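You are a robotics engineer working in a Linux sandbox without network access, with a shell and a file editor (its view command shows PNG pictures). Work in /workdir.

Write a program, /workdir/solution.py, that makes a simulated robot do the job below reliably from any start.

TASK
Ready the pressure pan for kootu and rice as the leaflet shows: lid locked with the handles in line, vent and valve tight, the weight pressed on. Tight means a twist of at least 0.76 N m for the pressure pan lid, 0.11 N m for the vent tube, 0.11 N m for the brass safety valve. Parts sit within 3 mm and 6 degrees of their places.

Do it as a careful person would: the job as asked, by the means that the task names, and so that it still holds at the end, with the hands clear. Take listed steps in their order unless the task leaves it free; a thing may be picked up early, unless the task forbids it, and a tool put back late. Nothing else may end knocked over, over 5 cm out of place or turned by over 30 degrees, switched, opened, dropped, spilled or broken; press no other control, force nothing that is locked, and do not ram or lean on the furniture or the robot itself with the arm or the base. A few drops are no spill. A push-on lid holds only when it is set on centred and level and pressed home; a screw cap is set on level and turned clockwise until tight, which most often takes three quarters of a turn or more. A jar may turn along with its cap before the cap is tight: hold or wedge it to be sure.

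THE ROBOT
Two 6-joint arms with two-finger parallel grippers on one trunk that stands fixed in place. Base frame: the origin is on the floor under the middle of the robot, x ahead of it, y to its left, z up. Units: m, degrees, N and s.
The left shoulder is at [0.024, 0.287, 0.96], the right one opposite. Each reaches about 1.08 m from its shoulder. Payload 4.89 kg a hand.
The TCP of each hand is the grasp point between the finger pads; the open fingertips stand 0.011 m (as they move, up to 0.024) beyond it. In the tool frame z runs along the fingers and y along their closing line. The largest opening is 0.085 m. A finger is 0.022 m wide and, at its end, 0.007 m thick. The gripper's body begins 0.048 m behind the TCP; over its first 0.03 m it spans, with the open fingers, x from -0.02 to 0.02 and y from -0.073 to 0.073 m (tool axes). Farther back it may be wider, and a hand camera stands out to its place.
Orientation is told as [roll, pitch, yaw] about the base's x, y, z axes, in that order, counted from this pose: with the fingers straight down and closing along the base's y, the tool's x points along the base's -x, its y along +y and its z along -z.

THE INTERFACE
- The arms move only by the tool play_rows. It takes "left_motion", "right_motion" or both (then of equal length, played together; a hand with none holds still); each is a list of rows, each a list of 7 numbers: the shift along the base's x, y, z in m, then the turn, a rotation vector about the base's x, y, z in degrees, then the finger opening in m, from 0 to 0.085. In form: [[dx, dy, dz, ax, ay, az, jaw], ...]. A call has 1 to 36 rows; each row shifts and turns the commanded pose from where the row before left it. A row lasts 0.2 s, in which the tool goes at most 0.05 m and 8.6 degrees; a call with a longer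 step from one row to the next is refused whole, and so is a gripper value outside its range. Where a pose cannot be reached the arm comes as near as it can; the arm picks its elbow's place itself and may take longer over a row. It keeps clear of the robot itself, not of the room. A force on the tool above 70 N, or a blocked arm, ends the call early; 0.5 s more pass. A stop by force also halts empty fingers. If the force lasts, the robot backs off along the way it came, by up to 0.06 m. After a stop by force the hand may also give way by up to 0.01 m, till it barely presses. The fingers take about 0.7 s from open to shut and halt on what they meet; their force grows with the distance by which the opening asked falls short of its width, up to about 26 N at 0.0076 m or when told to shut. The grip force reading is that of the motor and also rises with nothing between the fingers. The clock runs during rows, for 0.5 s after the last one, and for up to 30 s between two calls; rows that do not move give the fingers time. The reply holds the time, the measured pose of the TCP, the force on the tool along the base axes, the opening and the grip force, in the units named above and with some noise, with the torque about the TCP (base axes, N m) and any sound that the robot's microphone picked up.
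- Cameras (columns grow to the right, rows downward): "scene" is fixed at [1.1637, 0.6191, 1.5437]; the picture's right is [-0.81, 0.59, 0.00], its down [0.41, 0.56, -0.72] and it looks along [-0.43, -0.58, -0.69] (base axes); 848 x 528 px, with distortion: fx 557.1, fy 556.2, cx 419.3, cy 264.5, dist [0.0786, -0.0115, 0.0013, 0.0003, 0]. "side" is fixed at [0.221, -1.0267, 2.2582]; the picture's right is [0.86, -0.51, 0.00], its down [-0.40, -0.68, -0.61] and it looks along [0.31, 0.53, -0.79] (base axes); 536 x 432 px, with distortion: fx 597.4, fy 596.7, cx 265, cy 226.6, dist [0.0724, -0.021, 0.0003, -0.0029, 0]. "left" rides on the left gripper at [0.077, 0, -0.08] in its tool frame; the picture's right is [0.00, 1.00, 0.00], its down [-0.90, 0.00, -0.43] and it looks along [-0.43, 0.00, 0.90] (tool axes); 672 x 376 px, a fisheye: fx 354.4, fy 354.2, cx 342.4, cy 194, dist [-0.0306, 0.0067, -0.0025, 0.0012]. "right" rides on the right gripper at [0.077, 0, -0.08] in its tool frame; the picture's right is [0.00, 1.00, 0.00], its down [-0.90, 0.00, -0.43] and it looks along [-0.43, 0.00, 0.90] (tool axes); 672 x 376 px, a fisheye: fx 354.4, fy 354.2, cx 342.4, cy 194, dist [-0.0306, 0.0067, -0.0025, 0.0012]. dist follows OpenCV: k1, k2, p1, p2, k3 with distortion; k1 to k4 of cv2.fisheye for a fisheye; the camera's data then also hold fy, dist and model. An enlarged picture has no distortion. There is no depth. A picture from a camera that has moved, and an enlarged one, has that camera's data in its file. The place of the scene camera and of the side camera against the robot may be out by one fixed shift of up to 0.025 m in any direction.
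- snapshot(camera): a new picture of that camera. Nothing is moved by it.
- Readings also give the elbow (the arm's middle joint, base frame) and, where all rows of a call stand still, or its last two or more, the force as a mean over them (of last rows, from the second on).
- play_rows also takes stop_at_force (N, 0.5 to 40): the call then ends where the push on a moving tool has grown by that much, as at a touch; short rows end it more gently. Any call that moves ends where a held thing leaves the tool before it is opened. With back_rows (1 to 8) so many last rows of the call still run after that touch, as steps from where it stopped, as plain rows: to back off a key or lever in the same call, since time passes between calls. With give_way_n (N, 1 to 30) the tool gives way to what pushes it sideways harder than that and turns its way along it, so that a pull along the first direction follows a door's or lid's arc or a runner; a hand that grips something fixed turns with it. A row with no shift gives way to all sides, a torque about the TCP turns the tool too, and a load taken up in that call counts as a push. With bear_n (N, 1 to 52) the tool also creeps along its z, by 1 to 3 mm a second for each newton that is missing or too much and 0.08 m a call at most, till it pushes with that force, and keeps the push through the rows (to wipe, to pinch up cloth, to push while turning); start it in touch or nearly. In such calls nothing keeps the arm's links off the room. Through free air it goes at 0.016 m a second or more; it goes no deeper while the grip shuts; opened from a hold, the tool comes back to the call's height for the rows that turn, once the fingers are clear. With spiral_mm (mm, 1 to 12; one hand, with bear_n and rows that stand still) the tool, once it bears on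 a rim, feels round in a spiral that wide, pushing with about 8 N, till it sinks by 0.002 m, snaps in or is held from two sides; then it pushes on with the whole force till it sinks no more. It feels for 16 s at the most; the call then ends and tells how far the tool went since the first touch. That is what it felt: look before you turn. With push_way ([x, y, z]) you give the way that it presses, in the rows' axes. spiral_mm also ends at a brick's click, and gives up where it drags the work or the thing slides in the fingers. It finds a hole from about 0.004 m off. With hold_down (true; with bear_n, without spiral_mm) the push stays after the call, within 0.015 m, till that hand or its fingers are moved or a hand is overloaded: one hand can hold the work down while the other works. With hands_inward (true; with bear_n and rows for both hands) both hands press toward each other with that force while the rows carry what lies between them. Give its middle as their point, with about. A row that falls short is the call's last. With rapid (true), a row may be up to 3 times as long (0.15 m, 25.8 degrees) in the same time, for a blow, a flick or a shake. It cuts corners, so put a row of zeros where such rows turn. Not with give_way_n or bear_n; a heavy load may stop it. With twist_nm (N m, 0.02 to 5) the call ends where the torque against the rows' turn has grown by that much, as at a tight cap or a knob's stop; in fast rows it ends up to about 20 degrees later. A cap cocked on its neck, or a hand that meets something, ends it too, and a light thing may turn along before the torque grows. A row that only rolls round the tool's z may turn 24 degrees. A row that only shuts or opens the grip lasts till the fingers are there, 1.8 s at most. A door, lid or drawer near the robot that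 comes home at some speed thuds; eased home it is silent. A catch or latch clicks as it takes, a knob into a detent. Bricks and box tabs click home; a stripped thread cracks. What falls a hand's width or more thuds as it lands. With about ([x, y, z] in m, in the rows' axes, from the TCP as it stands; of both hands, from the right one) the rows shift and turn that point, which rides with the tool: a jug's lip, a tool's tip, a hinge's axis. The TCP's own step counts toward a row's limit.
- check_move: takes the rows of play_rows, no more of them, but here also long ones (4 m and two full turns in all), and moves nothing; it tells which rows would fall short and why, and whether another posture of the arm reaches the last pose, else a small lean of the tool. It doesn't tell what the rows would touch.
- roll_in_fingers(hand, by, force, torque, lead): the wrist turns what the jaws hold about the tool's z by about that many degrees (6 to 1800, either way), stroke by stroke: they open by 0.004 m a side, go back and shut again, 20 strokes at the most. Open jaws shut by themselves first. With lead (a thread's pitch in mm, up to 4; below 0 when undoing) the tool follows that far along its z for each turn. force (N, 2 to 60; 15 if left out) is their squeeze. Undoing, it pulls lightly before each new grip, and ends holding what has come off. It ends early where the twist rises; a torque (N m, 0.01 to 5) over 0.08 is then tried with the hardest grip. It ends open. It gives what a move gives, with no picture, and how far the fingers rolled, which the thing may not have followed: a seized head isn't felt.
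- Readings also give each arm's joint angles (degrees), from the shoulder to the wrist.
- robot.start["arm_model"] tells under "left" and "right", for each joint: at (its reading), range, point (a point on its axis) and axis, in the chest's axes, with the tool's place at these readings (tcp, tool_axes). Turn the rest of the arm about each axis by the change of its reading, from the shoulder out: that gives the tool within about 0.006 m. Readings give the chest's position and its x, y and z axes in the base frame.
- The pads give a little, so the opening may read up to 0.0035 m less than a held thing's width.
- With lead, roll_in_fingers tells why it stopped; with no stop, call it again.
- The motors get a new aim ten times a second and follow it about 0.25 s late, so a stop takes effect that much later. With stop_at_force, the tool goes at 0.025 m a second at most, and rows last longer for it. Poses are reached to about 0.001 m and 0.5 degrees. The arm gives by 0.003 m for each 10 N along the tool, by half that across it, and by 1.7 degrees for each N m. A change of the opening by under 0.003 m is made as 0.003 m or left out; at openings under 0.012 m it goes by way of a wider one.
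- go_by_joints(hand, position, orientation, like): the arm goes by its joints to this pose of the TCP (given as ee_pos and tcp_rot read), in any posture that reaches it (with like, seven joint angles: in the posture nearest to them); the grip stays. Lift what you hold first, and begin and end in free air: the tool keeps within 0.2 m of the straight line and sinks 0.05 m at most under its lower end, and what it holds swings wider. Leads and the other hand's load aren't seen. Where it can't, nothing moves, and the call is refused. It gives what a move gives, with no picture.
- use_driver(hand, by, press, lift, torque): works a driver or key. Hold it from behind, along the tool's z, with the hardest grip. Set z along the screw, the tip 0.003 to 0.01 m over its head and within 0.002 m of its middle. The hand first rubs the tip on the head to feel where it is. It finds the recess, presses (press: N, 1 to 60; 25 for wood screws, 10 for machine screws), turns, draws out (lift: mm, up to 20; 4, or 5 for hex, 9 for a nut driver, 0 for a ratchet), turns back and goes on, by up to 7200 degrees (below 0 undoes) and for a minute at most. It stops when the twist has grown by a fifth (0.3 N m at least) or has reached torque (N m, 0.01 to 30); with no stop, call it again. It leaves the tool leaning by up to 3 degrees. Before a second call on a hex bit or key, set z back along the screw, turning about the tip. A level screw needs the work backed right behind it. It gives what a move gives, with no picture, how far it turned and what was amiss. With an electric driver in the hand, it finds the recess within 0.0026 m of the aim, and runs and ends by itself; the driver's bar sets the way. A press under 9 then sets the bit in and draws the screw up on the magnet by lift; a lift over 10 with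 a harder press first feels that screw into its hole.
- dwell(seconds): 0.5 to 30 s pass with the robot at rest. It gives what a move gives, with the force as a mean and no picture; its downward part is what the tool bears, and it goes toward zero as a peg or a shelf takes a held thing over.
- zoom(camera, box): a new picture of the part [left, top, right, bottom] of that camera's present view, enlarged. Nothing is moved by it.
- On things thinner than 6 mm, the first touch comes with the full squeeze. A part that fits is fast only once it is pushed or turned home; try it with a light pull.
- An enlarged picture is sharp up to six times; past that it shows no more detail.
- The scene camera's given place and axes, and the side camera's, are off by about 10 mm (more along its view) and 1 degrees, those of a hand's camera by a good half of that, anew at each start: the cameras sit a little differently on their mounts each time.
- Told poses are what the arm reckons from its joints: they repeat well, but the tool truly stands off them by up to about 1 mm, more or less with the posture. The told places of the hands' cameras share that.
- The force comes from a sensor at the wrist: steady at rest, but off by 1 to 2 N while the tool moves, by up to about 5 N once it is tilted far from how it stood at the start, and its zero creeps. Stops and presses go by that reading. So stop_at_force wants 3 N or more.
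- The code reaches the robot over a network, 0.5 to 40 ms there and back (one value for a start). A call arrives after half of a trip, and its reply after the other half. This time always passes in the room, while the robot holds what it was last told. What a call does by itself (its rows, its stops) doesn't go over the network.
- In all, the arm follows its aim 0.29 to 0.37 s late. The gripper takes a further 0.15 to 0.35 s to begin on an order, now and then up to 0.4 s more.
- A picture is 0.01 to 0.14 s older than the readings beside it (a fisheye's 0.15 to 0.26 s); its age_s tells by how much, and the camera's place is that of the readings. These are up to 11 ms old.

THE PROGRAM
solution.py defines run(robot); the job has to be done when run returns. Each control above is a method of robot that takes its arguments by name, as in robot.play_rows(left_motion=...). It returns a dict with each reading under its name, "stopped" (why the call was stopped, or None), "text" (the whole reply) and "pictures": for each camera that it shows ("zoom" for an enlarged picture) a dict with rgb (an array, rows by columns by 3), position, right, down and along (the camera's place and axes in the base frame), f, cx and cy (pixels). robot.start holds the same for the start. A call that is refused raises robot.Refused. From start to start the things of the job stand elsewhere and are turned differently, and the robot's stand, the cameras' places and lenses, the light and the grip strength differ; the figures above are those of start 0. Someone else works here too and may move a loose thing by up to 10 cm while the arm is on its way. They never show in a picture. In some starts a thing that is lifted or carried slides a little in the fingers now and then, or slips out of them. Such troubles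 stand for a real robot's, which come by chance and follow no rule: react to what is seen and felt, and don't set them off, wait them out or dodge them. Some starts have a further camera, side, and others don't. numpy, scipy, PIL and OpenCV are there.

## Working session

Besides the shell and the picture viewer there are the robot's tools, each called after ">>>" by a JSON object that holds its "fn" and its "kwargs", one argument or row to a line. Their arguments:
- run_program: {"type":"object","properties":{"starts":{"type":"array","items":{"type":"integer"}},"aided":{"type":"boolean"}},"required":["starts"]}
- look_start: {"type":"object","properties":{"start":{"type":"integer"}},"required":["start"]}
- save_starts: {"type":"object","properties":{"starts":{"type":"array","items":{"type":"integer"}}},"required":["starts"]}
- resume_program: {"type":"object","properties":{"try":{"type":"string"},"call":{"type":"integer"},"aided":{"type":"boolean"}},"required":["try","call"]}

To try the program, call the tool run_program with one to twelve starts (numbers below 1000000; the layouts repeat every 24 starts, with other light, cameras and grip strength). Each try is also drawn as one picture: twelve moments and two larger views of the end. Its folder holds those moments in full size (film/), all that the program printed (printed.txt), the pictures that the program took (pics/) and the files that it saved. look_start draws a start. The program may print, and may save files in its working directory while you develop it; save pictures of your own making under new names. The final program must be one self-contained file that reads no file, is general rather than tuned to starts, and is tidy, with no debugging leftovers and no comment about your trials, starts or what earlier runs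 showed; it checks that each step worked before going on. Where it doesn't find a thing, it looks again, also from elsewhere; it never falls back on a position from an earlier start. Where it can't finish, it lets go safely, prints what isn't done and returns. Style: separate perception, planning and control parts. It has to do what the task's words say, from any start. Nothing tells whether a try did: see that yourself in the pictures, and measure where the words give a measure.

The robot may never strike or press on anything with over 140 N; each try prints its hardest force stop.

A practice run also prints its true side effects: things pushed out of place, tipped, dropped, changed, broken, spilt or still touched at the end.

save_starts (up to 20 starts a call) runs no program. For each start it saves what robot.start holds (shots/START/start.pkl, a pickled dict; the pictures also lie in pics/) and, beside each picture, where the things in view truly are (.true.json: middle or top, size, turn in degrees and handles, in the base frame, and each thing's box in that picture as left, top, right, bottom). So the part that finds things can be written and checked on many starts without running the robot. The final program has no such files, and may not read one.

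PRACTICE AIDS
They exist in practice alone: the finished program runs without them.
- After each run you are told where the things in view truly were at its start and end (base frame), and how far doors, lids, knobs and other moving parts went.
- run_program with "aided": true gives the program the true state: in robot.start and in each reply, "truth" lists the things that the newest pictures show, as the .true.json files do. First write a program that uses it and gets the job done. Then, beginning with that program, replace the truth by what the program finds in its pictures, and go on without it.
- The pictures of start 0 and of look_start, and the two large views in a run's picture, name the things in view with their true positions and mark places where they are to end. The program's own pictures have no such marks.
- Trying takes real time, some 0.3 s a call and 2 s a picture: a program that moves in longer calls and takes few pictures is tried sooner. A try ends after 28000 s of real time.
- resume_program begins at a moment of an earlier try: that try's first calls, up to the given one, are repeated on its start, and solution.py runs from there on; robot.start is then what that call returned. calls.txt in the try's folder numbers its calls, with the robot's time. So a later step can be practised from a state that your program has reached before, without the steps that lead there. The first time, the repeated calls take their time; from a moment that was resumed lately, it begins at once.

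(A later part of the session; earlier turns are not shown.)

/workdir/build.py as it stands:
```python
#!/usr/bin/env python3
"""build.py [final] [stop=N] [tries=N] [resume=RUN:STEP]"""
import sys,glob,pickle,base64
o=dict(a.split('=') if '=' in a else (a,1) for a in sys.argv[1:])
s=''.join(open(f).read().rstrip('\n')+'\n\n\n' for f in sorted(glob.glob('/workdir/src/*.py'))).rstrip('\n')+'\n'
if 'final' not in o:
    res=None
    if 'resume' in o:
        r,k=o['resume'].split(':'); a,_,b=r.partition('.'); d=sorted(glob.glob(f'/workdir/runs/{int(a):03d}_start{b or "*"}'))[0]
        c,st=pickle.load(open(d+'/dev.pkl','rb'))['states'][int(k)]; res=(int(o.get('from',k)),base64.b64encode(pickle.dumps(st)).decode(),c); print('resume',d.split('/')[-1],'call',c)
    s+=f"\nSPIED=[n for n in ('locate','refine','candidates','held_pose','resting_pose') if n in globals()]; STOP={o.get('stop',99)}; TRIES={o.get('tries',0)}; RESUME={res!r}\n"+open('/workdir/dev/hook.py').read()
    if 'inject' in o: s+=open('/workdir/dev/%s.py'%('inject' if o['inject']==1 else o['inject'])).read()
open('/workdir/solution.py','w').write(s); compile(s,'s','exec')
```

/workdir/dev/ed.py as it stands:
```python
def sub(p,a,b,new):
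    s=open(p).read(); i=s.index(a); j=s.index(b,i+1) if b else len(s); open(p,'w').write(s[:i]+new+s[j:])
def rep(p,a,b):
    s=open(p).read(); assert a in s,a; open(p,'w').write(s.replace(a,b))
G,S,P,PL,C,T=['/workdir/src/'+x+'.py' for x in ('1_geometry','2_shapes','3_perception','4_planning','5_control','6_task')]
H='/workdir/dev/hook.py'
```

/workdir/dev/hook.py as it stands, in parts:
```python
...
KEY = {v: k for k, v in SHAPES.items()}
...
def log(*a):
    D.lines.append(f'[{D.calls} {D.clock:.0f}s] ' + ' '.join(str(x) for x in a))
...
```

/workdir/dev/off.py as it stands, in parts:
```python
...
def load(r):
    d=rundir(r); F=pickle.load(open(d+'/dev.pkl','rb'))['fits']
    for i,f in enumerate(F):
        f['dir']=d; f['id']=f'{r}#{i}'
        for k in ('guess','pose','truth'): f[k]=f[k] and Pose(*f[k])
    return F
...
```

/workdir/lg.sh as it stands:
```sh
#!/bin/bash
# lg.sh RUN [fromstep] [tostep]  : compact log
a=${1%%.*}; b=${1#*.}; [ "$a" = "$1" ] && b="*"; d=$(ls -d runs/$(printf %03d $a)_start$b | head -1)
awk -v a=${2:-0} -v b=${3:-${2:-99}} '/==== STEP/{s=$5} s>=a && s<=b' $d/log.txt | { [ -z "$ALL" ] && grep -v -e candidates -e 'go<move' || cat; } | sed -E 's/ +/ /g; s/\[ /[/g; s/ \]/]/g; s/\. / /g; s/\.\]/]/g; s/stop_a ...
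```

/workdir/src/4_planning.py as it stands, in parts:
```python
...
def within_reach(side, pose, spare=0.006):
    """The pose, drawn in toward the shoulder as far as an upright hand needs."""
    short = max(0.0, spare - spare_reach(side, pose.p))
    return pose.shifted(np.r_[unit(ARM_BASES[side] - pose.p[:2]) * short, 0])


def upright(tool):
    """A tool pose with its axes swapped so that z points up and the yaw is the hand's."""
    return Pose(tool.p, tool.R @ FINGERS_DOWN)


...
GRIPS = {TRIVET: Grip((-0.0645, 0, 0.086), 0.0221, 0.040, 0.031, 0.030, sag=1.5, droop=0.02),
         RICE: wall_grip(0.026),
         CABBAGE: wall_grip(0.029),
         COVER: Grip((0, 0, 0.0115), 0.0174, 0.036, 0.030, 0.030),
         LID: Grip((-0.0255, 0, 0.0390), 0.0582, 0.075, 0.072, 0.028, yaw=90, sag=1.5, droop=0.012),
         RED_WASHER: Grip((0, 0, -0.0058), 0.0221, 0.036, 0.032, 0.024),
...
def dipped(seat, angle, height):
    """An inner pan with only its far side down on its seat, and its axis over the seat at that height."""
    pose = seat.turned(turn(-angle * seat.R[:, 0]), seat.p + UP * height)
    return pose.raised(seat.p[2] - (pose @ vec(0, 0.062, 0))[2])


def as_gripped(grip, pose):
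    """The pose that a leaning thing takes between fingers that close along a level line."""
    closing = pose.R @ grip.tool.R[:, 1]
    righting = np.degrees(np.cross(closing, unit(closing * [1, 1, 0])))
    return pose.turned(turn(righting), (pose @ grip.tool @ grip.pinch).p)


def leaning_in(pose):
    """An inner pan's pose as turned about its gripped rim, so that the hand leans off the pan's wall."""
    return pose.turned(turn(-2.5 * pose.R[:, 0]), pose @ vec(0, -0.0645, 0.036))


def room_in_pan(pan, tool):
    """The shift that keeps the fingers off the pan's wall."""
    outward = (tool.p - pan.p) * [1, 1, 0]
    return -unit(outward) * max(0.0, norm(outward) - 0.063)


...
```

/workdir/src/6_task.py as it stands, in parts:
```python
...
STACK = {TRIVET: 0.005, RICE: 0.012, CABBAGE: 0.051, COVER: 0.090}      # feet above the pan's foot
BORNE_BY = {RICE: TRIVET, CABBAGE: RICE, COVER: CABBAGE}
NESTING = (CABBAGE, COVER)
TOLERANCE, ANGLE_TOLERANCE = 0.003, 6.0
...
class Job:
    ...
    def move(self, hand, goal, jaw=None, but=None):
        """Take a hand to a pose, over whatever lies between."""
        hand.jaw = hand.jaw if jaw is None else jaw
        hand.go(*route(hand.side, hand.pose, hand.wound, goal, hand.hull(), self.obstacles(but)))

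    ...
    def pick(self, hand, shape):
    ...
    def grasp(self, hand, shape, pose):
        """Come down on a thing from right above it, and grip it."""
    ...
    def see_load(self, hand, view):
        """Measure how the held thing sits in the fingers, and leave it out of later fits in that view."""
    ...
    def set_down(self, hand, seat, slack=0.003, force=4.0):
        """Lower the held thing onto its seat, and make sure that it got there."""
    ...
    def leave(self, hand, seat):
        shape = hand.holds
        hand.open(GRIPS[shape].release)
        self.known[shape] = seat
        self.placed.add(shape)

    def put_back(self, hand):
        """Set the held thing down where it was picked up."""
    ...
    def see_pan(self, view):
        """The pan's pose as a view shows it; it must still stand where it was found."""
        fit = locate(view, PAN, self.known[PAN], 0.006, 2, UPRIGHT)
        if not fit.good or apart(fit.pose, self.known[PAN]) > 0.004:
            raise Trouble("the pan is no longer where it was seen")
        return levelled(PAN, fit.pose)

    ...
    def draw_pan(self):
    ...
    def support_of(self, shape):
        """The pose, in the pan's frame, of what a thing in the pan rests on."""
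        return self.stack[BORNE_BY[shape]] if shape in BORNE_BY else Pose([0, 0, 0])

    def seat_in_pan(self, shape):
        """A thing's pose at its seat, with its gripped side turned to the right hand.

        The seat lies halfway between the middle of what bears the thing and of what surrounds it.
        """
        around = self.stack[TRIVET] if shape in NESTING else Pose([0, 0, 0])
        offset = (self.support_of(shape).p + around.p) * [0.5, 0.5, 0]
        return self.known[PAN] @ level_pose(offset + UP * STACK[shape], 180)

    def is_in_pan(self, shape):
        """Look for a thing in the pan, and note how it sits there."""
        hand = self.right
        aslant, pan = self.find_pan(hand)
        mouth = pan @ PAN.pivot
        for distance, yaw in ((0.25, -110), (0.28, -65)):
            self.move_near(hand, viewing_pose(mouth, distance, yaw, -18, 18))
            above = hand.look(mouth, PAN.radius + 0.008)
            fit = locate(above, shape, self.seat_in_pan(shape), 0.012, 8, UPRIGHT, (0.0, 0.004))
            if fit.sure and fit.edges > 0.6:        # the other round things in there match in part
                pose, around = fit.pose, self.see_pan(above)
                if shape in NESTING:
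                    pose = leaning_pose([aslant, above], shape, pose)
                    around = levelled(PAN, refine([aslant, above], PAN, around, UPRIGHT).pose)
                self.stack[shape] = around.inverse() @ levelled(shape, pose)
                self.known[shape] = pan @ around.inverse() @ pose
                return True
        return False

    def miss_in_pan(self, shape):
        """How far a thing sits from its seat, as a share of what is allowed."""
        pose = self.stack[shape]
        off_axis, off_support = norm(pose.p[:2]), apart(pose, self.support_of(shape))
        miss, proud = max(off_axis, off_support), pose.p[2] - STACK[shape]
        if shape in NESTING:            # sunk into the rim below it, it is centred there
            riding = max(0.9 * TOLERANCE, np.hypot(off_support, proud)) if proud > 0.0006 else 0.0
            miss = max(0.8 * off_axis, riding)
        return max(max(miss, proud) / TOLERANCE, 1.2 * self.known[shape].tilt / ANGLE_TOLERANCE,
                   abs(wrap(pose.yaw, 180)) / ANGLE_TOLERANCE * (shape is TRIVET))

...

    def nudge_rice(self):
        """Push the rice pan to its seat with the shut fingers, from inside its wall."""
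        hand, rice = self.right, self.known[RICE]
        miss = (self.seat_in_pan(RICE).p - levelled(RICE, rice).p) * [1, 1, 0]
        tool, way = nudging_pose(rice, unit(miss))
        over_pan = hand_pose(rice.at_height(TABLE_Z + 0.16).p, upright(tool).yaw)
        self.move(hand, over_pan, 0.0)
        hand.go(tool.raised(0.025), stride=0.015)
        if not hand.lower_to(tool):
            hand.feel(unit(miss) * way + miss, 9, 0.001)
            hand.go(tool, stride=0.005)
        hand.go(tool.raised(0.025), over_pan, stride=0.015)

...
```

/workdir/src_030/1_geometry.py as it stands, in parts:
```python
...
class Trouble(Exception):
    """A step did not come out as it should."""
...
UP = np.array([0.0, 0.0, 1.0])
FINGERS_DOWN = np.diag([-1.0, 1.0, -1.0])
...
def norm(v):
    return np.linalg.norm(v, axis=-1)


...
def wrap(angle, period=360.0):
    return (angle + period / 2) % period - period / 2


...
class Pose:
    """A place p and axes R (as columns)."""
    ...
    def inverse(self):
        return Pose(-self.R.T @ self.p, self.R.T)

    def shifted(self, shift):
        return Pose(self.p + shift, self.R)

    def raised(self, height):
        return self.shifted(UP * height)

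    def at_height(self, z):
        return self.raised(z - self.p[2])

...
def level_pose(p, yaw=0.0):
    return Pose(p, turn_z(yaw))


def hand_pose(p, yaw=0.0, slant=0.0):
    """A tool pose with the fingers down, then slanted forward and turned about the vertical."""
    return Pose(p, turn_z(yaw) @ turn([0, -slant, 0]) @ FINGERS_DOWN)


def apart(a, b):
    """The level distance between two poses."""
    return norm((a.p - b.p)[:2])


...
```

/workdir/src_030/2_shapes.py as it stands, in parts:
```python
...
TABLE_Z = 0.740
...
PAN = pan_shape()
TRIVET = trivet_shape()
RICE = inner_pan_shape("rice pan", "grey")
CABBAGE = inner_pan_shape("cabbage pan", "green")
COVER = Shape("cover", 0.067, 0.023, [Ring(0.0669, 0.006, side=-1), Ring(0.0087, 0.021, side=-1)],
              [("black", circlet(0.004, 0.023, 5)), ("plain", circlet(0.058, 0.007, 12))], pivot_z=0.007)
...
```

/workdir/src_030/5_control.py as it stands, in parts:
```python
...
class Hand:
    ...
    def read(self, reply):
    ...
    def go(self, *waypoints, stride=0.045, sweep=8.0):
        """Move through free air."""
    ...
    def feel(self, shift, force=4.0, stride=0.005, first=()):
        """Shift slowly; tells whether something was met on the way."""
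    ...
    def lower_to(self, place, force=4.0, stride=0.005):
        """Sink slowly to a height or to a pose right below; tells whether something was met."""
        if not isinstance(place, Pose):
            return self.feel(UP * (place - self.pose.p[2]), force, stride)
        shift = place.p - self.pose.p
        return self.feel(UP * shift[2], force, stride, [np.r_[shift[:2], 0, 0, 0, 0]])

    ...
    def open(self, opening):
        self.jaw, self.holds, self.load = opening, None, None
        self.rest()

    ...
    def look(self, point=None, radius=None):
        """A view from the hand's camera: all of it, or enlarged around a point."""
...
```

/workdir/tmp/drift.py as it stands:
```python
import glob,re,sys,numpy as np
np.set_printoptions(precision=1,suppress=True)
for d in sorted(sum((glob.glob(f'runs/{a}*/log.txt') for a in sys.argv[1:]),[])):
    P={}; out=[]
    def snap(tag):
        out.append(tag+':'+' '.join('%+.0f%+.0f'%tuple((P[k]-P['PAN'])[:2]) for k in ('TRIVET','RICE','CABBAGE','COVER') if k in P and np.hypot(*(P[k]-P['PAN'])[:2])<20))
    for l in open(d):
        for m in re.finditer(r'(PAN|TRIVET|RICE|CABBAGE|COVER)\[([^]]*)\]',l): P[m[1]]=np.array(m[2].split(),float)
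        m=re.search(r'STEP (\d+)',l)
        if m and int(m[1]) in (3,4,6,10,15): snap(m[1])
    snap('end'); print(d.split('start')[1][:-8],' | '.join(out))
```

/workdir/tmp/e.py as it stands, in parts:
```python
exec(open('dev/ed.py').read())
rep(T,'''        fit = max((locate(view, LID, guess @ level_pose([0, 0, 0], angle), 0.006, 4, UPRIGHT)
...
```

```bash
cd /workdir && python3 - <<'E'
exec(open('dev/ed.py').read())
sub(T,'    def seat_in_pan(self, shape):','    def is_in_pan(','''    def seat_in_pan(self, shape):
        """A thing's pose at its seat, with its gripped side turned to the right hand.

        What doesn't nest goes halfway between the middle of what bears it and that of the pan.
        """
        offset = self.support_of(shape).p * [1, 1, 0] * (1.0 if shape in NESTING else 0.5)
        return self.known[PAN] @ level_pose(offset + UP * STACK[shape], 180)

''')
sub(T,'    def miss_in_pan(self, shape):','    def nudge_rice(','''    def stands_proud(self, shape):
        return self.stack[shape].p[2] - STACK[shape]

    def miss_in_pan(self, shape):
        """How far a thing sits from its seat, as a share of what is allowed."""
        pose, proud = self.stack[shape], self.stands_proud(shape)
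        misses = [proud / TOLERANCE, 1.2 * self.known[shape].tilt / ANGLE_TOLERANCE]
        if shape in NESTING:
            misses.append(0.9 if proud > 0.00045 else 0.0)
        else:
            misses.append(apart(pose, self.support_of(shape)) / TOLERANCE)
        if shape is not CABBAGE:        # which is centred along with its cover
            misses.append(norm(pose.p[:2]) / TOLERANCE)
        if shape is TRIVET:
            misses.append(abs(wrap(pose.yaw, 180)) / ANGLE_TOLERANCE)
        return max(misses)

    def put_in_pan(self, shape):
        there = False
        if shape in self.taken:
            elsewhere = shape in self.known and apart(self.known[shape], self.known[PAN]) > 0.14
            self.draw_pan()
            there = not elsewhere and self.is_in_pan(shape)
        if not there:
            self.carry_into_pan(shape)
            there = self.is_in_pan(shape)
        for allowed in (0.7, 0.75, 0.85, 1.0):
            if not there:
                raise Trouble(f"the {shape.name} is not seen in the pan")
            if self.miss_in_pan(shape) < allowed:
                return
            self.correct_in_pan(shape)
            there = self.is_in_pan(shape)
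        raise Trouble(f"the {shape.name} does not sit in its place")

    def carry_into_pan(self, shape):
        """An inner pan goes in far side first: the hand is too wide to follow it straight down."""
        hand, seat = self.right, self.seat_in_pan(shape)
        self.pick(hand, shape)
        self.move(hand, seat.at_height(TABLE_Z + PAN.height + 0.018) @ hand.load.inverse())
        view = hand.look()
        self.see_load(hand, view)
        self.see_pan(view)
        if shape is RICE:
            tool = dipped(seat, 13.0, 0.023) @ hand.load.inverse()
            hand.go(tool.raised(PAN.height))
            if hand.lower_to(tool.raised(0.009), 5):
                raise Trouble("the rice pan caught on its way down")
            hand.lower_to(tool, 3, 0.0015)
        elif shape is CABBAGE:
            sag = Pose(UP, FINGERS_DOWN @ hand.load.R).tilt
            self.set_down(hand, dipped(seat, max(2.0, sag), 0.008), 0.007, 5.5)
        else:
            self.set_down(hand, seat, 0.007)
        self.leave_in_pan(seat)

    def leave_in_pan(self, seat):
        """Let go and back out. The snug cover is first pressed home, then centred with what it is on."""
        hand = self.right
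        if hand.holds is COVER:
            hand.lower_to(hand.pose.p[2] - 0.012, 9, 0.001)
            hand.feel((self.known[PAN].p - seat.p) * [1, 1, 0], 9, 0.001)
        self.leave(hand, seat)
        out = hand.pose.at_height(TABLE_Z + 0.15)
        hand.go(hand.pose @ Pose(-UP * 0.02), out, stride=0.015)
        hand.go(within_reach(hand.side, hand_pose(out.p + UP * 0.01, upright(out).yaw)))

    def correct_in_pan(self, shape):
        """Shift a thing to its seat; one that rides on a rim is taken out and put in afresh."""
        hand, lying, seat = self.right, self.known[shape], self.seat_in_pan(shape)
        if shape is RICE:
            return self.nudge_rice()
        self.grasp_in_pan(shape)
        if shape is TRIVET:
            tool = seat @ hand.load.inverse()
            hand.go(hand.pose.raised(0.0035), tool.at_height(hand.pose.p[2] + 0.0035))
            hand.lower_to(tool, 3, 0.0015)
            self.leave_in_pan(seat)
        elif shape is COVER and lying.tilt < 3 and self.stands_proud(shape) < 0.0015:
            self.leave_in_pan(lying)
        else:
            hand.go(hand.pose.raised(PAN.height + 0.004 - STACK[shape]), stride=0.006)
            self.put_back(hand)
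            self.put_in_pan(BORNE_BY[shape])
            self.carry_into_pan(shape)

    def grasp_in_pan(self, shape):
        hand, grip, pose = self.right, GRIPS[shape], self.known[shape]
        if not shape.period:
            pose = pose @ level_pose([0, 0, 0], self.seat_in_pan(shape).yaw - pose.yaw)
        pose = as_gripped(grip, pose)
        pose = pose.shifted(room_in_pan(self.known[PAN], pose @ grip.tool))
        if shape is CABBAGE:
            pose = leaning_in(pose)
        self.move(hand, (pose @ grip.tool).at_height(TABLE_Z + 0.16), grip.release)
        self.grasp(hand, shape, pose)

''')
E
grep -n -e back_out_of_pan -e lift_in_pan -e lower_into_pan -e take_out_of -e shift_in_pan src/*.py
cat > dev/inj2.py <<'E'
_miss = Job.miss_in_pan
CNT = Counter()
def miss_in_pan(self, shape):
    m = _miss(self, shape); CNT[shape] += 1; log('MISS', KEY[shape], round(m, 2))
    forced = self.known[PAN].p[1] > 0.035
    return max(m, 0.8) if shape in NESTING and CNT[shape] == 1 and forced else m
Job.miss_in_pan = miss_in_pan
E
./build.py stop=6 inject=inj2
```

```text
(no output)
```

>>> {"fn": "run_program", "kwargs": {
  "starts": [60,304,302,287,143,305,308,309,242,310],
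  "aided": true
}}

```text
start 60: the program ran to its end; ended at 437 s after 200 calls; force stops 0; side effects: none; picture: runs/039_start60/film.png
truly, at the start (base frame, m): pressure pan middle [0.806, 0.11, 0.796], turned 179.0 degrees; lifting trivet middle [0.707, -0.133, 0.794], turned -90.0 degrees; rice pan middle [0.698, -0.331, 0.766], turned -90.0 degrees; cabbage pan middle [0.88, -0.15, 0.766], turned -90.0 degrees; flat pan cover middle [0.871, -0.33, 0.755], turned -90.0 degrees; red washer middle [0.688, 0.564, 0.754], turned -91.0 degrees; black washer middle [0.686, 0.424, 0.754], turned -91.0 degrees; pressure pan lid middle [0.846, 0.422, 0.769], turned -91.0 degrees; vent tube middle [0.687, 0.494, 0.765], turned -91.0 degrees; brass safety valve middle [0.685, 0.354, 0.752], turned -91.0 degrees; small whistle weight middle [0.684, 0.284, 0.767], turned -91.0 degrees; teal tray middle [0.796, 0.422, 0.748], turned -91.0 degrees
truly, at the end (base frame, m): pressure pan middle [0.719, 0.083, 0.796], turned 179.0 degrees; lifting trivet middle [0.785, 0.083, 0.795], turned -1.0 degrees; rice pan middle [0.786, 0.084, 0.774], turned -92.0 degrees; cabbage pan middle [0.786, 0.083, 0.813], turned -92.0 degrees; flat pan cover middle [0.785, 0.083, 0.841], turned -91.0 degrees; red washer middle [0.688, 0.564, 0.754], turned -91.0 degrees; black washer middle [0.686, 0.424, 0.754], turned -91.0 degrees; pressure pan lid middle [0.846, 0.422, 0.769], turned -91.0 degrees; vent tube middle [0.687, 0.494, 0.765], turned -91.0 degrees; brass safety valve middle [0.685, 0.354, 0.752], turned -91.0 degrees; small whistle weight middle [0.684, 0.284, 0.767], turned -91.0 degrees; teal tray middle [0.786, -0.231, 0.746], turned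 -90.0 degrees; leaflet middle [1.122, 0.081, 0.873], turned -80.0 degrees
4@142: Trouble: the cabbage pan slipped out of the fingers. | calls 200 pics 54 537s

start 304: the program ran to its end; ended at 253 s after 112 calls; force stops 0; side effects: none; picture: runs/039_start304/film.png
truly, at the start (base frame, m): pressure pan middle [0.85, 0.001, 0.796], turned -179.0 degrees; lifting trivet middle [0.772, -0.22, 0.794], turned -89.0 degrees; rice pan middle [0.766, -0.418, 0.766], turned -89.0 degrees; cabbage pan middle [0.945, -0.234, 0.766], turned -89.0 degrees; flat pan cover middle [0.939, -0.414, 0.755], turned -89.0 degrees; red washer middle [0.737, 0.455, 0.754], turned -90.0 degrees; black washer middle [0.737, 0.315, 0.754], turned -90.0 degrees; pressure pan lid middle [0.897, 0.316, 0.769], turned -90.0 degrees; vent tube middle [0.737, 0.385, 0.765], turned -90.0 degrees; brass safety valve middle [0.737, 0.245, 0.752], turned -90.0 degrees; small whistle weight middle [0.737, 0.175, 0.767], turned -90.0 degrees
truly, at the end (base frame, m): pressure pan middle [0.732, 0.02, 0.796], turned -180.0 degrees; lifting trivet middle [0.801, 0.02, 0.795], turned 0.0 degrees; rice pan middle [0.8, 0.018, 0.774], turned -90.0 degrees; cabbage pan middle [0.801, 0.02, 0.813], turned -90.0 degrees; flat pan cover middle [0.8, 0.021, 0.841], turned -89.0 degrees; red washer middle [0.737, 0.455, 0.754], turned -90.0 degrees; black washer middle [0.737, 0.315, 0.754], turned -90.0 degrees; pressure pan lid middle [0.897, 0.316, 0.769], turned -90.0 degrees; vent tube middle [0.737, 0.385, 0.765], turned -90.0 degrees; brass safety valve middle [0.737, 0.245, 0.752], turned -90.0 degrees; small whistle weight middle [0.737, 0.175, 0.767],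 turned -90.0 degrees; teal tray middle [0.852, -0.316, 0.746], turned -89.0 degrees; leaflet middle [1.175, -0.023, 0.873], turned -92.0 degrees; teal tray middle [0.847, 0.315, 0.748], turned -90.0 degrees
 | calls 112 pics 34 326s

start 302: the program ran to its end; ended at 372 s after 169 calls; force stops 0; side effects: none; picture: runs/039_start302/film.png
truly, at the start (base frame, m): pressure pan middle [0.805, 0.102, 0.796], turned 177.0 degrees; lifting trivet middle [0.719, -0.12, 0.794], turned -92.0 degrees; rice pan middle [0.702, -0.318, 0.766], turned -92.0 degrees; cabbage pan middle [0.891, -0.145, 0.766], turned -92.0 degrees; flat pan cover middle [0.874, -0.324, 0.755], turned -92.0 degrees; red washer middle [0.694, 0.578, 0.754], turned -93.0 degrees; black washer middle [0.687, 0.438, 0.754], turned -93.0 degrees; pressure pan lid middle [0.847, 0.431, 0.769], turned -93.0 degrees; vent tube middle [0.69, 0.508, 0.765], turned -93.0 degrees; brass safety valve middle [0.684, 0.368, 0.752], turned -93.0 degrees; small whistle weight middle [0.68, 0.298, 0.767], turned -93.0 degrees; teal tray middle [0.797, 0.433, 0.748], turned -93.0 degrees
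truly, at the end (base frame, m): pressure pan middle [0.715, 0.089, 0.796], turned 177.0 degrees; lifting trivet middle [0.783, 0.085, 0.795], turned 177.0 degrees; rice pan middle [0.783, 0.087, 0.774], turned -96.0 degrees; cabbage pan middle [0.782, 0.087, 0.813], turned -98.0 degrees; flat pan cover middle [0.782, 0.086, 0.841], turned -95.0 degrees; red washer middle [0.694, 0.578, 0.754], turned -93.0 degrees; black washer middle [0.687, 0.438, 0.754], turned -93.0 degrees; pressure pan lid middle [0.847, 0.431, 0.769], turned -93.0 degrees; vent tube middle [0.69, 0.508, 0.765], turned -93.0 degrees; brass safety valve middle [0.684, 0.368, 0.752], turned -93.0 degrees; small whistle weight middle [0.68, 0.298, 0.767], turned -93.0 degrees; teal tray middle [0.793, -0.221, 0.746], turned -92.0 degrees; leaflet middle [1.123, 0.095, 0.873], turned -94.0 degrees
 | calls 169 pics 46 456s

start 287: the program ran to its end; ended at 391 s after 177 calls; force stops 0; side effects: none; picture: runs/039_start287/film.png
truly, at the start (base frame, m): pressure pan middle [0.862, 0.05, 0.796], turned -180.0 degrees; lifting trivet middle [0.774, -0.172, 0.794], turned -89.0 degrees; rice pan middle [0.766, -0.37, 0.766], turned -89.0 degrees; cabbage pan middle [0.947, -0.188, 0.766], turned -89.0 degrees; flat pan cover middle [0.939, -0.368, 0.755], turned -89.0 degrees; red washer middle [0.734, 0.497, 0.754], turned -88.0 degrees; black washer middle [0.738, 0.357, 0.754], turned -88.0 degrees; pressure pan lid middle [0.898, 0.362, 0.769], turned -88.0 degrees; vent tube middle [0.736, 0.427, 0.765], turned -88.0 degrees; brass safety valve middle [0.74, 0.287, 0.752], turned -88.0 degrees; small whistle weight middle [0.742, 0.217, 0.767], turned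 -88.0 degrees; teal tray middle [0.848, 0.36, 0.748], turned -88.0 degrees; teal tray middle [0.853, -0.269, 0.746], turned -89.0 degrees
truly, at the end (base frame, m): pressure pan middle [0.739, 0.046, 0.796], turned 179.0 degrees; lifting trivet middle [0.807, 0.046, 0.795], turned -1.0 degrees; rice pan middle [0.807, 0.046, 0.774], turned -93.0 degrees; cabbage pan middle [0.806, 0.046, 0.813], turned -80.0 degrees; flat pan cover middle [0.805, 0.045, 0.841], turned -91.0 degrees; red washer middle [0.734, 0.497, 0.754], turned -88.0 degrees; black washer middle [0.738, 0.357, 0.754], turned -88.0 degrees; pressure pan lid middle [0.898, 0.362, 0.769], turned -88.0 degrees; vent tube middle [0.736, 0.427, 0.765], turned -88.0 degrees; brass safety valve middle [0.74, 0.287, 0.752], turned -88.0 degrees; small whistle weight middle [0.742, 0.217, 0.767], turned -88.0 degrees; teal tray middle [0.853, -0.269, 0.746], turned -89.0 degrees; leaflet middle [1.169, 0.046, 0.873], turned -85.0 degrees; teal tray middle [0.848, 0.36, 0.748], turned -88.0 degrees
 | calls 177 pics 49 488s

start 143: the program ran to its end; ended at 399 s after 180 calls; force stops 0; side effects: none; picture: runs/039_start143/film.png
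truly, at the start (base frame, m): pressure pan middle [0.862, 0.05, 0.796], turned -180.0 degrees; lifting trivet middle [0.774, -0.172, 0.794], turned -89.0 degrees; rice pan middle [0.766, -0.37, 0.766], turned -89.0 degrees; cabbage pan middle [0.947, -0.188, 0.766], turned -89.0 degrees; flat pan cover middle [0.939, -0.368, 0.755], turned -89.0 degrees; red washer middle [0.734, 0.497, 0.754], turned -88.0 degrees; black washer middle [0.738, 0.357, 0.754], turned -88.0 degrees; pressure pan lid middle [0.898, 0.362, 0.769], turned -88.0 degrees; vent tube middle [0.736, 0.427, 0.765], turned -88.0 degrees; brass safety valve middle [0.74, 0.287, 0.752], turned -88.0 degrees; small whistle weight middle [0.742, 0.217, 0.767], turned -88.0 degrees; teal tray middle [0.853, -0.269, 0.746], turned -89.0 degrees; teal tray middle [0.848, 0.36, 0.748], turned -88.0 degrees
truly, at the end (base frame, m): pressure pan middle [0.741, 0.045, 0.796], turned 180.0 degrees; lifting trivet middle [0.808, 0.046, 0.795], turned -1.0 degrees; rice pan middle [0.807, 0.046, 0.774], turned -90.0 degrees; cabbage pan middle [0.808, 0.045, 0.813], turned -80.0 degrees; flat pan cover middle [0.807, 0.045, 0.841], turned -89.0 degrees; red washer middle [0.734, 0.497, 0.754], turned -88.0 degrees; black washer middle [0.738, 0.357, 0.754], turned -88.0 degrees; pressure pan lid middle [0.898, 0.362, 0.769], turned -88.0 degrees; vent tube middle [0.736, 0.427, 0.765], turned -88.0 degrees; brass safety valve middle [0.74, 0.287, 0.752], turned -88.0 degrees; small whistle weight middle [0.742, 0.217, 0.767], turned -88.0 degrees; teal tray middle [0.853, -0.269, 0.746], turned -89.0 degrees; leaflet middle [1.169, 0.046, 0.873], turned -85.0 degrees; teal tray middle [0.848, 0.36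, 0.748], turned -88.0 degrees
5@142: Trouble: the cover is no longer where it was seen. | calls 180 pics 51 495s

start 305: the program ran to its end; ended at 358 s after 160 calls; force stops 0; side effects: none; picture: runs/039_start305/film.png
truly, at the start (base frame, m): pressure pan middle [0.799, 0.044, 0.796], turned -177.0 degrees; lifting trivet middle [0.714, -0.189, 0.794], turned -87.0 degrees; rice pan middle [0.715, -0.387, 0.766], turned -87.0 degrees; cabbage pan middle [0.888, -0.198, 0.766], turned -87.0 degrees; flat pan cover middle [0.887, -0.378, 0.755], turned -87.0 degrees; red washer middle [0.688, 0.502, 0.754], turned -88.0 degrees; black washer middle [0.693, 0.362, 0.754], turned -88.0 degrees; pressure pan lid middle [0.853, 0.368, 0.769], turned -88.0 degrees; vent tube middle [0.691, 0.432, 0.765], turned -88.0 degrees; brass safety valve middle [0.695, 0.292, 0.752], turned -88.0 degrees; small whistle weight middle [0.698, 0.222, 0.767], turned -88.0 degrees; teal tray middle [0.803, 0.366, 0.748], turned -88.0 degrees
truly, at the end (base frame, m): pressure pan middle [0.74, 0.044, 0.796], turned -178.0 degrees; lifting trivet middle [0.808, 0.046, 0.795], turned 2.0 degrees; rice pan middle [0.807, 0.046, 0.774], turned -83.0 degrees; cabbage pan middle [0.806, 0.046, 0.813], turned -80.0 degrees; flat pan cover middle [0.807, 0.046, 0.841], turned -86.0 degrees; red washer middle [0.688, 0.502, 0.754], turned -88.0 degrees; black washer middle [0.693, 0.362, 0.754], turned -88.0 degrees; pressure pan lid middle [0.853, 0.368, 0.769], turned -88.0 degrees; vent tube middle [0.691, 0.432, 0.765], turned -88.0 degrees; brass safety valve middle [0.695, 0.292, 0.752], turned -88.0 degrees; small whistle weight middle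 [0.698, 0.222, 0.767], turned -88.0 degrees; leaflet middle [1.119, 0.027, 0.873], turned -89.0 degrees; teal tray middle [0.797, -0.283, 0.746], turned -87.0 degrees; teal tray middle [0.803, 0.366, 0.748], turned -88.0 degrees
 | calls 160 pics 44 448s

start 308: the program ran to its end; ended at 379 s after 169 calls; force stops 0; side effects: none; picture: runs/039_start308/film.png
truly, at the start (base frame, m): pressure pan middle [0.807, 0.044, 0.796], turned 179.0 degrees; lifting trivet middle [0.725, -0.172, 0.794], turned -93.0 degrees; rice pan middle [0.704, -0.369, 0.766], turned -93.0 degrees; cabbage pan middle [0.897, -0.2, 0.766], turned -93.0 degrees; flat pan cover middle [0.877, -0.379, 0.755], turned -93.0 degrees; red washer middle [0.687, 0.505, 0.754], turned -90.0 degrees; black washer middle [0.687, 0.365, 0.754], turned -90.0 degrees; pressure pan lid middle [0.847, 0.366, 0.769], turned -90.0 degrees; vent tube middle [0.687, 0.435, 0.765], turned -90.0 degrees; brass safety valve middle [0.687, 0.295, 0.752], turned -90.0 degrees; small whistle weight middle [0.687, 0.225, 0.767], turned -90.0 degrees; teal tray middle [0.797, -0.274, 0.746], turned -93.0 degrees; teal tray middle [0.797, 0.365, 0.748], turned -90.0 degrees
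truly, at the end (base frame, m): pressure pan middle [0.739, 0.044, 0.796], turned 178.0 degrees; lifting trivet middle [0.806, 0.042, 0.795], turned 177.0 degrees; rice pan middle [0.806, 0.043, 0.774], turned -97.0 degrees; cabbage pan middle [0.805, 0.044, 0.813], turned -97.0 degrees; flat pan cover middle [0.806, 0.042, 0.841], turned -96.0 degrees; red washer middle [0.687, 0.505, 0.754], turned -90.0 degrees; black washer middle [0.687, 0.365, 0.754], turned -90.0 degrees; pressure pan lid middle [0.847, 0.366, 0.769], turned -90.0 degrees; vent tube middle [0.687, 0.435, 0.765], turned -90.0 degrees; brass safety valve middle [0.687, 0.295, 0.752], turned -90.0 degrees; small whistle weight middle [0.687, 0.225, 0.767], turned -90.0 degrees; leaflet middle [1.122, 0.034, 0.873], turned -91.0 degrees; teal tray middle [0.797, -0.274, 0.746], turned -93.0 degrees
 | calls 169 pics 46 489s

start 309: the program ran to its end; ended at 263 s after 116 calls; force stops 0; side effects: none; picture: runs/039_start309/film.png
truly, at the start (base frame, m): pressure pan middle [0.862, 0.0, 0.796], turned -180.0 degrees; lifting trivet middle [0.762, -0.238, 0.794], turned -86.0 degrees; rice pan middle [0.765, -0.436, 0.766], turned -86.0 degrees; cabbage pan middle [0.936, -0.244, 0.766], turned -86.0 degrees; flat pan cover middle [0.938, -0.424, 0.755], turned -86.0 degrees; red washer middle [0.726, 0.462, 0.754], turned -86.0 degrees; black washer middle [0.736, 0.322, 0.754], turned -86.0 degrees; pressure pan lid middle [0.896, 0.334, 0.769], turned -86.0 degrees; vent tube middle [0.731, 0.392, 0.765], turned -86.0 degrees; brass safety valve middle [0.741, 0.252, 0.752], turned -86.0 degrees; small whistle weight middle [0.746, 0.182, 0.767], turned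 -86.0 degrees; teal tray middle [0.846, 0.33, 0.748], turned -86.0 degrees
truly, at the end (base frame, m): pressure pan middle [0.734, 0.023, 0.796], turned 179.0 degrees; lifting trivet middle [0.802, 0.022, 0.795], turned -1.0 degrees; rice pan middle [0.801, 0.021, 0.774], turned -88.0 degrees; cabbage pan middle [0.801, 0.021, 0.813], turned -87.0 degrees; flat pan cover middle [0.801, 0.021, 0.841], turned -88.0 degrees; red washer middle [0.726, 0.462, 0.754], turned -86.0 degrees; black washer middle [0.736, 0.322, 0.754], turned -86.0 degrees; pressure pan lid middle [0.896, 0.334, 0.769], turned -86.0 degrees; vent tube middle [0.731, 0.392, 0.765], turned -86.0 degrees; brass safety valve middle [0.741, 0.252, 0.752], turned -86.0 degrees; small whistle weight middle [0.746, 0.182, 0.767], turned -86.0 degrees; leaflet middle [1.145, -0.004, 0.873], turned -89.0 degrees; teal tray middle [0.846, -0.33, 0.746], turned -86.0 degrees; teal tray middle [0.846, 0.33, 0.748], turned -86.0 degrees
 | calls 116 pics 36 351s

start 242: the program ran to its end; ended at 271 s after 122 calls; force stops 0; side effects: none; picture: runs/039_start242/film.png
truly, at the start (base frame, m): pressure pan middle [0.85, -0.104, 0.796], turned 179.0 degrees; lifting trivet middle [0.763, -0.316, 0.794], turned -90.0 degrees; rice pan middle [0.753, -0.514, 0.766], turned -90.0 degrees; cabbage pan middle [0.936, -0.334, 0.766], turned -90.0 degrees; flat pan cover middle [0.926, -0.514, 0.755], turned -90.0 degrees; red washer middle [0.745, 0.365, 0.754], turned -92.0 degrees; black washer middle [0.741, 0.225, 0.754], turned -92.0 degrees; pressure pan lid middle [0.901, 0.221, 0.769], turned -92.0 degrees; vent tube middle [0.743, 0.295, 0.765], turned -92.0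 degrees; brass safety valve middle [0.739, 0.155, 0.752], turned -92.0 degrees; small whistle weight middle [0.737, 0.085, 0.767], turned -92.0 degrees; teal tray middle [0.841, -0.414, 0.746], turned -90.0 degrees
truly, at the end (base frame, m): pressure pan middle [0.679, -0.073, 0.796], turned 177.0 degrees; lifting trivet middle [0.747, -0.076, 0.795], turned -3.0 degrees; rice pan middle [0.746, -0.077, 0.774], turned -94.0 degrees; cabbage pan middle [0.746, -0.078, 0.813], turned -93.0 degrees; flat pan cover middle [0.745, -0.077, 0.841], turned -93.0 degrees; red washer middle [0.745, 0.365, 0.754], turned -92.0 degrees; black washer middle [0.741, 0.225, 0.754], turned -92.0 degrees; pressure pan lid middle [0.901, 0.221, 0.769], turned -92.0 degrees; vent tube middle [0.743, 0.295, 0.765], turned -92.0 degrees; brass safety valve middle [0.739, 0.155, 0.752], turned -92.0 degrees; small whistle weight middle [0.737, 0.085, 0.767], turned -92.0 degrees; teal tray middle [0.841, -0.414, 0.746], turned -90.0 degrees; teal tray middle [0.851, 0.222, 0.748], turned -92.0 degrees
 | calls 122 pics 39 345s

start 310: the program ran to its end; ended at 308 s after 136 calls; force stops 0; side effects: none; picture: runs/039_start310/film.png
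truly, at the start (base frame, m): pressure pan middle [0.857, -0.051, 0.796], turned -180.0 degrees; lifting trivet middle [0.763, -0.283, 0.794], turned -87.0 degrees; rice pan middle [0.763, -0.482, 0.766], turned -87.0 degrees; cabbage pan middle [0.936, -0.293, 0.766], turned -87.0 degrees; flat pan cover middle [0.935, -0.473, 0.755], turned -87.0 degrees; red washer middle [0.734, 0.415, 0.754], turned -90.0 degrees; black washer middle [0.735, 0.275, 0.754], turned -90.0 degrees; pressure pan lid middle [0.895, 0.277, 0.769], turned -90.0 degrees; vent tube middle [0.734, 0.345, 0.765], turned -90.0 degrees; brass safety valve middle [0.735, 0.205, 0.752], turned -90.0 degrees; small whistle weight middle [0.736, 0.135, 0.767], turned -90.0 degrees
truly, at the end (base frame, m): pressure pan middle [0.71, -0.023, 0.796], turned 179.0 degrees; lifting trivet middle [0.777, -0.025, 0.795], turned -1.0 degrees; rice pan middle [0.777, -0.025, 0.774], turned -91.0 degrees; cabbage pan middle [0.776, -0.025, 0.813], turned -89.0 degrees; flat pan cover middle [0.776, -0.024, 0.841], turned -80.0 degrees; red washer middle [0.734, 0.415, 0.754], turned -90.0 degrees; black washer middle [0.735, 0.275, 0.754], turned -90.0 degrees; pressure pan lid middle [0.895, 0.277, 0.769], turned -90.0 degrees; vent tube middle [0.734, 0.345, 0.765], turned -90.0 degrees; brass safety valve middle [0.735, 0.205, 0.752], turned -90.0 degrees; small whistle weight middle [0.736, 0.135, 0.767], turned -90.0 degrees; teal tray middle [0.845, -0.377, 0.746], turned -87.0 degrees; leaflet middle [1.154, -0.072, 0.873], turned -86.0 degrees; teal tray middle [0.845, 0.276, 0.748], turned -90.0 degrees
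 | calls 136 pics 43 398s
```

```bash
cd /workdir && for k in CABBAGE COVER; do python3 tmp/stk.py $k 039; done; python3 tmp/drift.py 039
```

```text
39.143 | e+0.7+1.1 r0.1 z-0.5 t0/T+0+1 r+0+0 z+0 t0 | e+0.9+1.3 r0.4 z-0.3 t0/T+0+1 r+0+0 z+0 t0
39.242 | e-0.1-1.4 r0.7 z-0.4 t0/T+0-2 r+0-1 z+0 t0
39.287 | e+0.3+0.8 r0.6 z-0.5 t0/T+0+1 r+0+1 z+0 t0 | e+0.8+1.6 r1.3 z-0.5 t0/T+0+2 r-1+1 z+0 t0
39.302 | e+2.1+2.1 r1.7 z-0.5 t0/T+2+2 r+2+1 z+0 t0 | e+1.4+2.4 r1.4 z-0.5 t0/T+2+2 r+0+1 z+0 t0
39.304 | e+2.1-0.1 r1.6 z-0.5 t0/T+2+0 r+1+2 z+0 t0
39.305 | e-0.2-1.4 r0.6 z-0.5 t0/T+0-1 r+0+0 z+0 t0 | e-1.3+0.2 r0.9 z-0.5 t0/T-0-0 r-1+0 z+0 t0
39.308 | e+0.6+3.1 r1.6 z-0.7 t0/T+0+3 r+0+1 z+0 t0 | e+0.4+2.4 r1.4 z-0.4 t0/T-1+3 r-1+2 z+0 t0
39.309 | e+0.4-0.8 r0.8 z-0.2 t1/T+0-1 r+0+0 z+0 t0
39.310 | e+1.2+0.6 r1.1 z-0.6 t0/T+0+0 r+0+1 z+0 t0
39.60 | e+0.7+1.9 r1.1 z-0.2 t0/T+0+1 r+1+1 z+0 t0 | e+0.8+2.3 r1.6 z+0.2 t3/T+0+1 r+1+0 z+0 t0
39.143 | e-0.5+0.8 r1.5 z-0.4 t0/T-2+1 r-1+0 z+0 t0 | e+0.1+0.2 r1.4 z-0.3 t0/T-1+0 r-1+0 z+0 t0
39.242 | e-0.3-0.8 r0.6 z+0.1 t0/T-0-0 r-1+1 z+0 t0
39.287 | e+1.2+0.4 r1.3 z+1.3 t1/T+0+0 r+0-1 z+2 t1 | e+0.0+0.5 r1.4 z-0.3 t0/T-1+0 r-1-1 z+0 t0
39.302 | e+0.8+1.1 r1.4 z-0.2 t0/T+2+1 r+0-1 z+0 t0 | e+0.0+0.5 r2.4 z-0.3 t0/T+0+0 r+0-1 z+0 t0
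39.304 | e+1.2+0.8 r1.3 z-0.1 t0/T+1+1 r-1+1 z+0 t0
39.305 | e+0.0-0.1 r1.3 z-0.1 t0/T+0-0 r+1+0 z+0 t0 | e+0.1+0.0 r1.4 z-0.2 t0/T+0-0 r+1+0 z+0 t0
39.308 | e-0.6+0.3 r2.3 z-0.3 t0/T-1+0 r+0-2 z+0 t0 | e+0.6+0.4 r2.0 z-0.3 t0/T+0+0 r+1-2 z+0 t0
39.309 | e+0.9-0.6 r0.5 z-0.3 t0/T+0-1 r+0+0 z+0 t0
39.310 | e+0.2+0.0 r1.2 z+0.1 t0/T-1+0 r+0+1 z+0 t0
39.60 | e+0.5-0.3 r2.6 z+0.1 t0/T-1+0 r-1-1 z+0 t0 | e+0.3+0.2 r2.2 z+0.1 t0/T-0+1 r-1+0 z+0 t0
143 3:+0+1 | 4:+0+0 +0+1 | end:+0+1 -1+1 +0+0 -1+0
242 3:+1-1 | 4:+1-1 +0-2 | end:+2+0 +0-0 +0-2 -0-0
287 3:+1+1 | 4:+1+1 +0+0 | end:+1+1 +1+1 +0+1 -1+0
302 3:+2+0 | 4:+2-0 +0+2 | end:+2-0 +2+2 +0+2 +0+0
304 3:+1+0 | 4:+1+0 +1-2 | end:+2+0 +1-2 +2+0 +1+1
305 3:+0+1 | 4:+0+1 +0-1 | end:+1-0 +0-0 -1-0 +0-0
308 3:+0+1 | 4:+0+0 +0+2 | end:+0+0 +0+1 -1+2 +0+0
309 3:+1+0 | 4:+0+0 +0-2 | end:+1+0 +0-1 +0-1 +0-1
310 3:+1+0 | 4:+0-1 +0-1 | end:+0-1 +0-1 -1-1 -1+0
60 3:-2-1 | 4:-2-1 -1+0 | end:-1+1 +0+2 +0+1 -1+1
```

```bash
cd /workdir && for s in 287 143; do ./lg.sh 39.$s 5 5 | cut -c1-200 | grep -e 'sf: 4.0' -e leave -e MISS | sed -E 's/^\[([0-9]+) [^]]*\] /\1 /' | grep -v -E 'go<leave[^=]*$' | tail -11; done
```

```text
149 R lower_to<grasp {sf: 4.0} [940.2 -368.1 779.6] [0.1 0.1 -0.1] w36.1 F [-0.7 0 0.1] 
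156 R lower_to<set_down {sf: 4.0} [808 46.5 868.2] [0.3 -0.1 -1.5] w18.0 F [-1.1 -0.2 0.3] {stopped: touch} => CABBAGE[807 47 791] y-80 t0 COVER[807 47 832.5] y-91 t1
157 R lower_to<leave_in_pan {sf: 9} [808 46.5 867.3] [0.3 -0.1 -1.5] w18.0 F [-1.2 -0.5 1.1] {stopped: touch} => COVER[807 47 831.5] y-91 t1
158 R leave_in_pan<carry_into_pan {sf: 9} [807.1 45.1 867.1] [0.3 0 -1.5] w18.0 F [-0.7 0.9 -0.1] => CABBAGE[806 46 791] y-80 t0 COVER[806 45 831.5] y-91 t1
159 R open<leave [807.1 45.2 867.1] [0.3 0 -1.5] w29.7 F [-0.7 0.3 0.2] 
165 MISS COVER 0.9
167 R lower_to<grasp {sf: 4.0} [807.2 45.6 866.5] [0.2 -0.6 -1.3] w29.9 F [-0.6 0 0.5] 
169 R lower_to<leave_in_pan {sf: 9} [807.3 45.5 865.2] [0.1 -0.7 -1.3] w18.0 F [-0.5 -0.1 1.3] {stopped: touch} => COVER[806 46 830] y-91 t0
170 R leave_in_pan<correct_in_pan {sf: 9} [806.4 45.2 865.2] [0.2 -0.7 -1.3] w18.0 F [1 1 0.4] => COVER[805 45 830] y-91 t0
171 R open<leave [806.2 45.2 865] [0.2 -0.7 -1.3] w29.7 F [-0.2 0 0.3] 
177 MISS COVER 0.16
152 R lower_to<grasp {sf: 4.0} [922.8 -287.1 780.1] [0.1 -0.3 0] w36.0 F [0.3 -0.3 0.1] 
159 R lower_to<set_down {sf: 4.0} [808.8 46.6 867.6] [0 -0.2 -0.5] w18.0 F [0.5 -1.1 -3.2] {stopped: touch} => COVER[808 47 831] y-89 t0
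160 R lower_to<leave_in_pan {sf: 9} [809.2 46.9 865.9] [0.1 -0.4 -0.5] w18.0 F [-0.6 -0.6 0.3] {stopped: touch} => COVER[808 47 830] y-89 t0
161 R leave_in_pan<carry_into_pan {sf: 9} [807.4 45.8 866] [0.1 -0.4 -0.5] w18.0 F [2 1.4 0] => RICE[807 46 752] y-90 t0 CABBAGE[807 46 791] y-80 t0 COVER[806 46 830] y-89 t0
162 R open<leave [807.4 45.8 866.1] [0.1 -0.3 -0.6] w30.1 F [0.5 0.1 -0.3] 
168 MISS COVER 0.32
170 R lower_to<grasp {sf: 4.0} [806.8 45.2 865.8] [-0.2 -0.2 -1] w30.4 F [0.1 -0.7 0.6] 
172 R lower_to<leave_in_pan {sf: 9} [806.9 45.3 866] [-0.1 -0.3 -1] w18.0 F [0 -0.8 1.6] {stopped: touch} => COVER[807 46 830] y-89 t0
173 R leave_in_pan<correct_in_pan {sf: 9} [807.6 45.1 865.6] [-0.1 -0.2 -1] w18.0 F [-1.2 0.2 0.8] => CABBAGE[808 45 791] y-80 t0 COVER[807 45 830] y-89 t0
174 R open<leave [807.6 45.1 865.6] [-0.1 -0.2 -1] w30.1 F [-0.2 -0.2 0.5] 
180 MISS COVER 0.12
```

```bash
cd /workdir && sed -i 's/hand.lower_to(hand.pose.p\[2\] - 0.012, 9, 0.001)/hand.lower_to(hand.pose.p[2] - 0.018, 14, 0.001)/' src/6_task.py; for s in 285 302; do echo $s; ALL=1 ./lg.sh 35.$s 5 15 | grep -E '=>.*(TRIVET|PAN)\[' | sed -E 's/^\[([0-9]+) [^]]*\] /\1 /; s/(RICE|CABBAGE|COVER|RED_WASHER|BLACK_WASHER|VENT|VALVE|WEIGHT)\[[^]]*\] y[^ ]* t[0-9]* ?//g; s/\{[^}]*\}//g; s/\[[^]]*\] \[[^]]*\] w[0-9.]*//' | cut -c1-140 | head -32; done
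```

```text
285
174 R shut<hold_pan  F [-2.4 1.4 0.1] => PAN[803.6 23.7 740] y178 t0 
188 L lower_to<set_down   F [-1.5 0.9 -2]  => PAN[803.6 24.8 740] y179 t0 TRIVET[806 28 745] y-2 t0 LID[804 24.3 845] y-152 t0
202 L swivel<turn_lid  F [1.5 -2.2 0] => PAN[803.6 23.7 740] y178 t0 LID[803.3 23.7 845] y-165 t0
203 L swivel<turn_lid  F [1.9 -2.4 -0.4] => TRIVET[805 28 745] y-2 t0 LID[803.6 24.6 845] y-166 t0
219 L swivel<turn_lid  F [1.9 -8.1 -0.1] => PAN[803.6 24.7 740] y178 t0
220 L swivel<turn_lid  F [2.5 -10.7 -0] => PAN[802.6 24.7 740] y178 t0 
222 L go<rise  F [-0.6 1.1 -0.6] => PAN[802.6 25.8 740] y179 t0
223 L go<rise  F [-0.5 1.3 -0.2] => PAN[802.6 24.8 740] y179 t0
261 L screw_on<<lambda>   F [-0.6 0.8 -0.3]  => PAN[802.6 25.8 740] y179 t0 LID[802.5 24.7 845] y178 t0 
328 R go<slide_pan  F [-9.7 2.7 0.5] => PAN[925.6 3.8 740] y179 t0 TRIVET[927 8 745] y-1 t0 LID[925.5 4.9 845] y179 t0 
329 R go<slide_pan  F [-9.7 3.6 0.2] => PAN[926.6 3.8 740] y179 t0 TRIVET[929 7 745] y-1 t0 LID[926.5 3.9 845] y179 t0 
302
135 R shut<hold_pan  F [0.2 0.1 2.3] => PAN[797.4 79.4 740] y176 t0 
140 L go<move  F [0.5 0 -0.1] => PAN[797.4 80.4 740] y176 t0 
153 L go<move  F [0.7 -0.2 -3.9] => TRIVET[798 81 745] y176 t0 LID[797.9 81.2 868] y-156 t0
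157 L lower_to<set_down   F [0.5 -0.2 -3.9]  => TRIVET[799 80 745] y176 t0 LID[796.9 81.2 845] y-156 t0
159 L open<leave  F [0.7 0.2 -1.1] => TRIVET[798 80 745] y176 t0
169 L shut<turn_lid  F [0.3 0.1 0.3] => TRIVET[798 81 745] y176 t0
176 L swivel<turn_lid  F [0.5 -3.7 0.5] => PAN[796.4 80.4 740] y176 t0 LID[797.4 81.4 845] y-177 t0
185 L swivel<turn_lid  F [-1.1 -3.8 0.5] => PAN[796.4 81.4 740] y176 t0 LID[797.3 81.4 845] y175 t0
189 L swivel<turn_lid  F [-0.6 -9.6 0.3] => TRIVET[798 82 745] y176 t0 LID[797.1 82.3 845] y174 t0
197 L go<move  F [0.4 -0.2 -0.1] => TRIVET[798 81 745] y176 t0 
199 L go<move  F [0.5 -0.2 0.1] => PAN[796.4 80.4 740] y176 t0
214 L go<rise  F [0.5 0.1 -0.3] => TRIVET[797 81 745] y176 t0
233 L screw_on<<lambda>   F [0.2 -0.1 -0.1]  => PAN[795.4 80.4 740] y176 t0 LID[795.1 81.3 845] y174 t0 
237 L go<move  F [0.6 -0.5 -0] => TRIVET[796 81 745] y176 t0
258 L go<rise  F [0.4 -0 -0.4] => PAN[794.4 80.4 740] y176 t0 
275 L screw_on<<lambda>   F [0.1 -0.2 -0.3]  => TRIVET[795 81 745] y176 t0 LID[794.1 81.3 845] y174 t0 
277 L go<move  F [0.5 -0.1 -0.1] => PAN[793.4 80.4 740] y176 t0 
297 L lower_to<touch_down   F [0.2 -0.1 0.3]  => PAN[793.4 81.4 740] y176 t0 
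303 R go<slide_pan  F [-6 -1.5 1.8] => PAN[864.3 95.2 740] y175 t0 TRIVET[866 96 745] y175 t0 LID[864 96.1 845] y173 t0 
304 R go<slide_pan  F [-7.7 -2.2 3.6] => PAN[865.3 96.2 740] y175 t0 TRIVET[867 96 745] y175 t0 LID[866 96.1 845] y173 t0 
```

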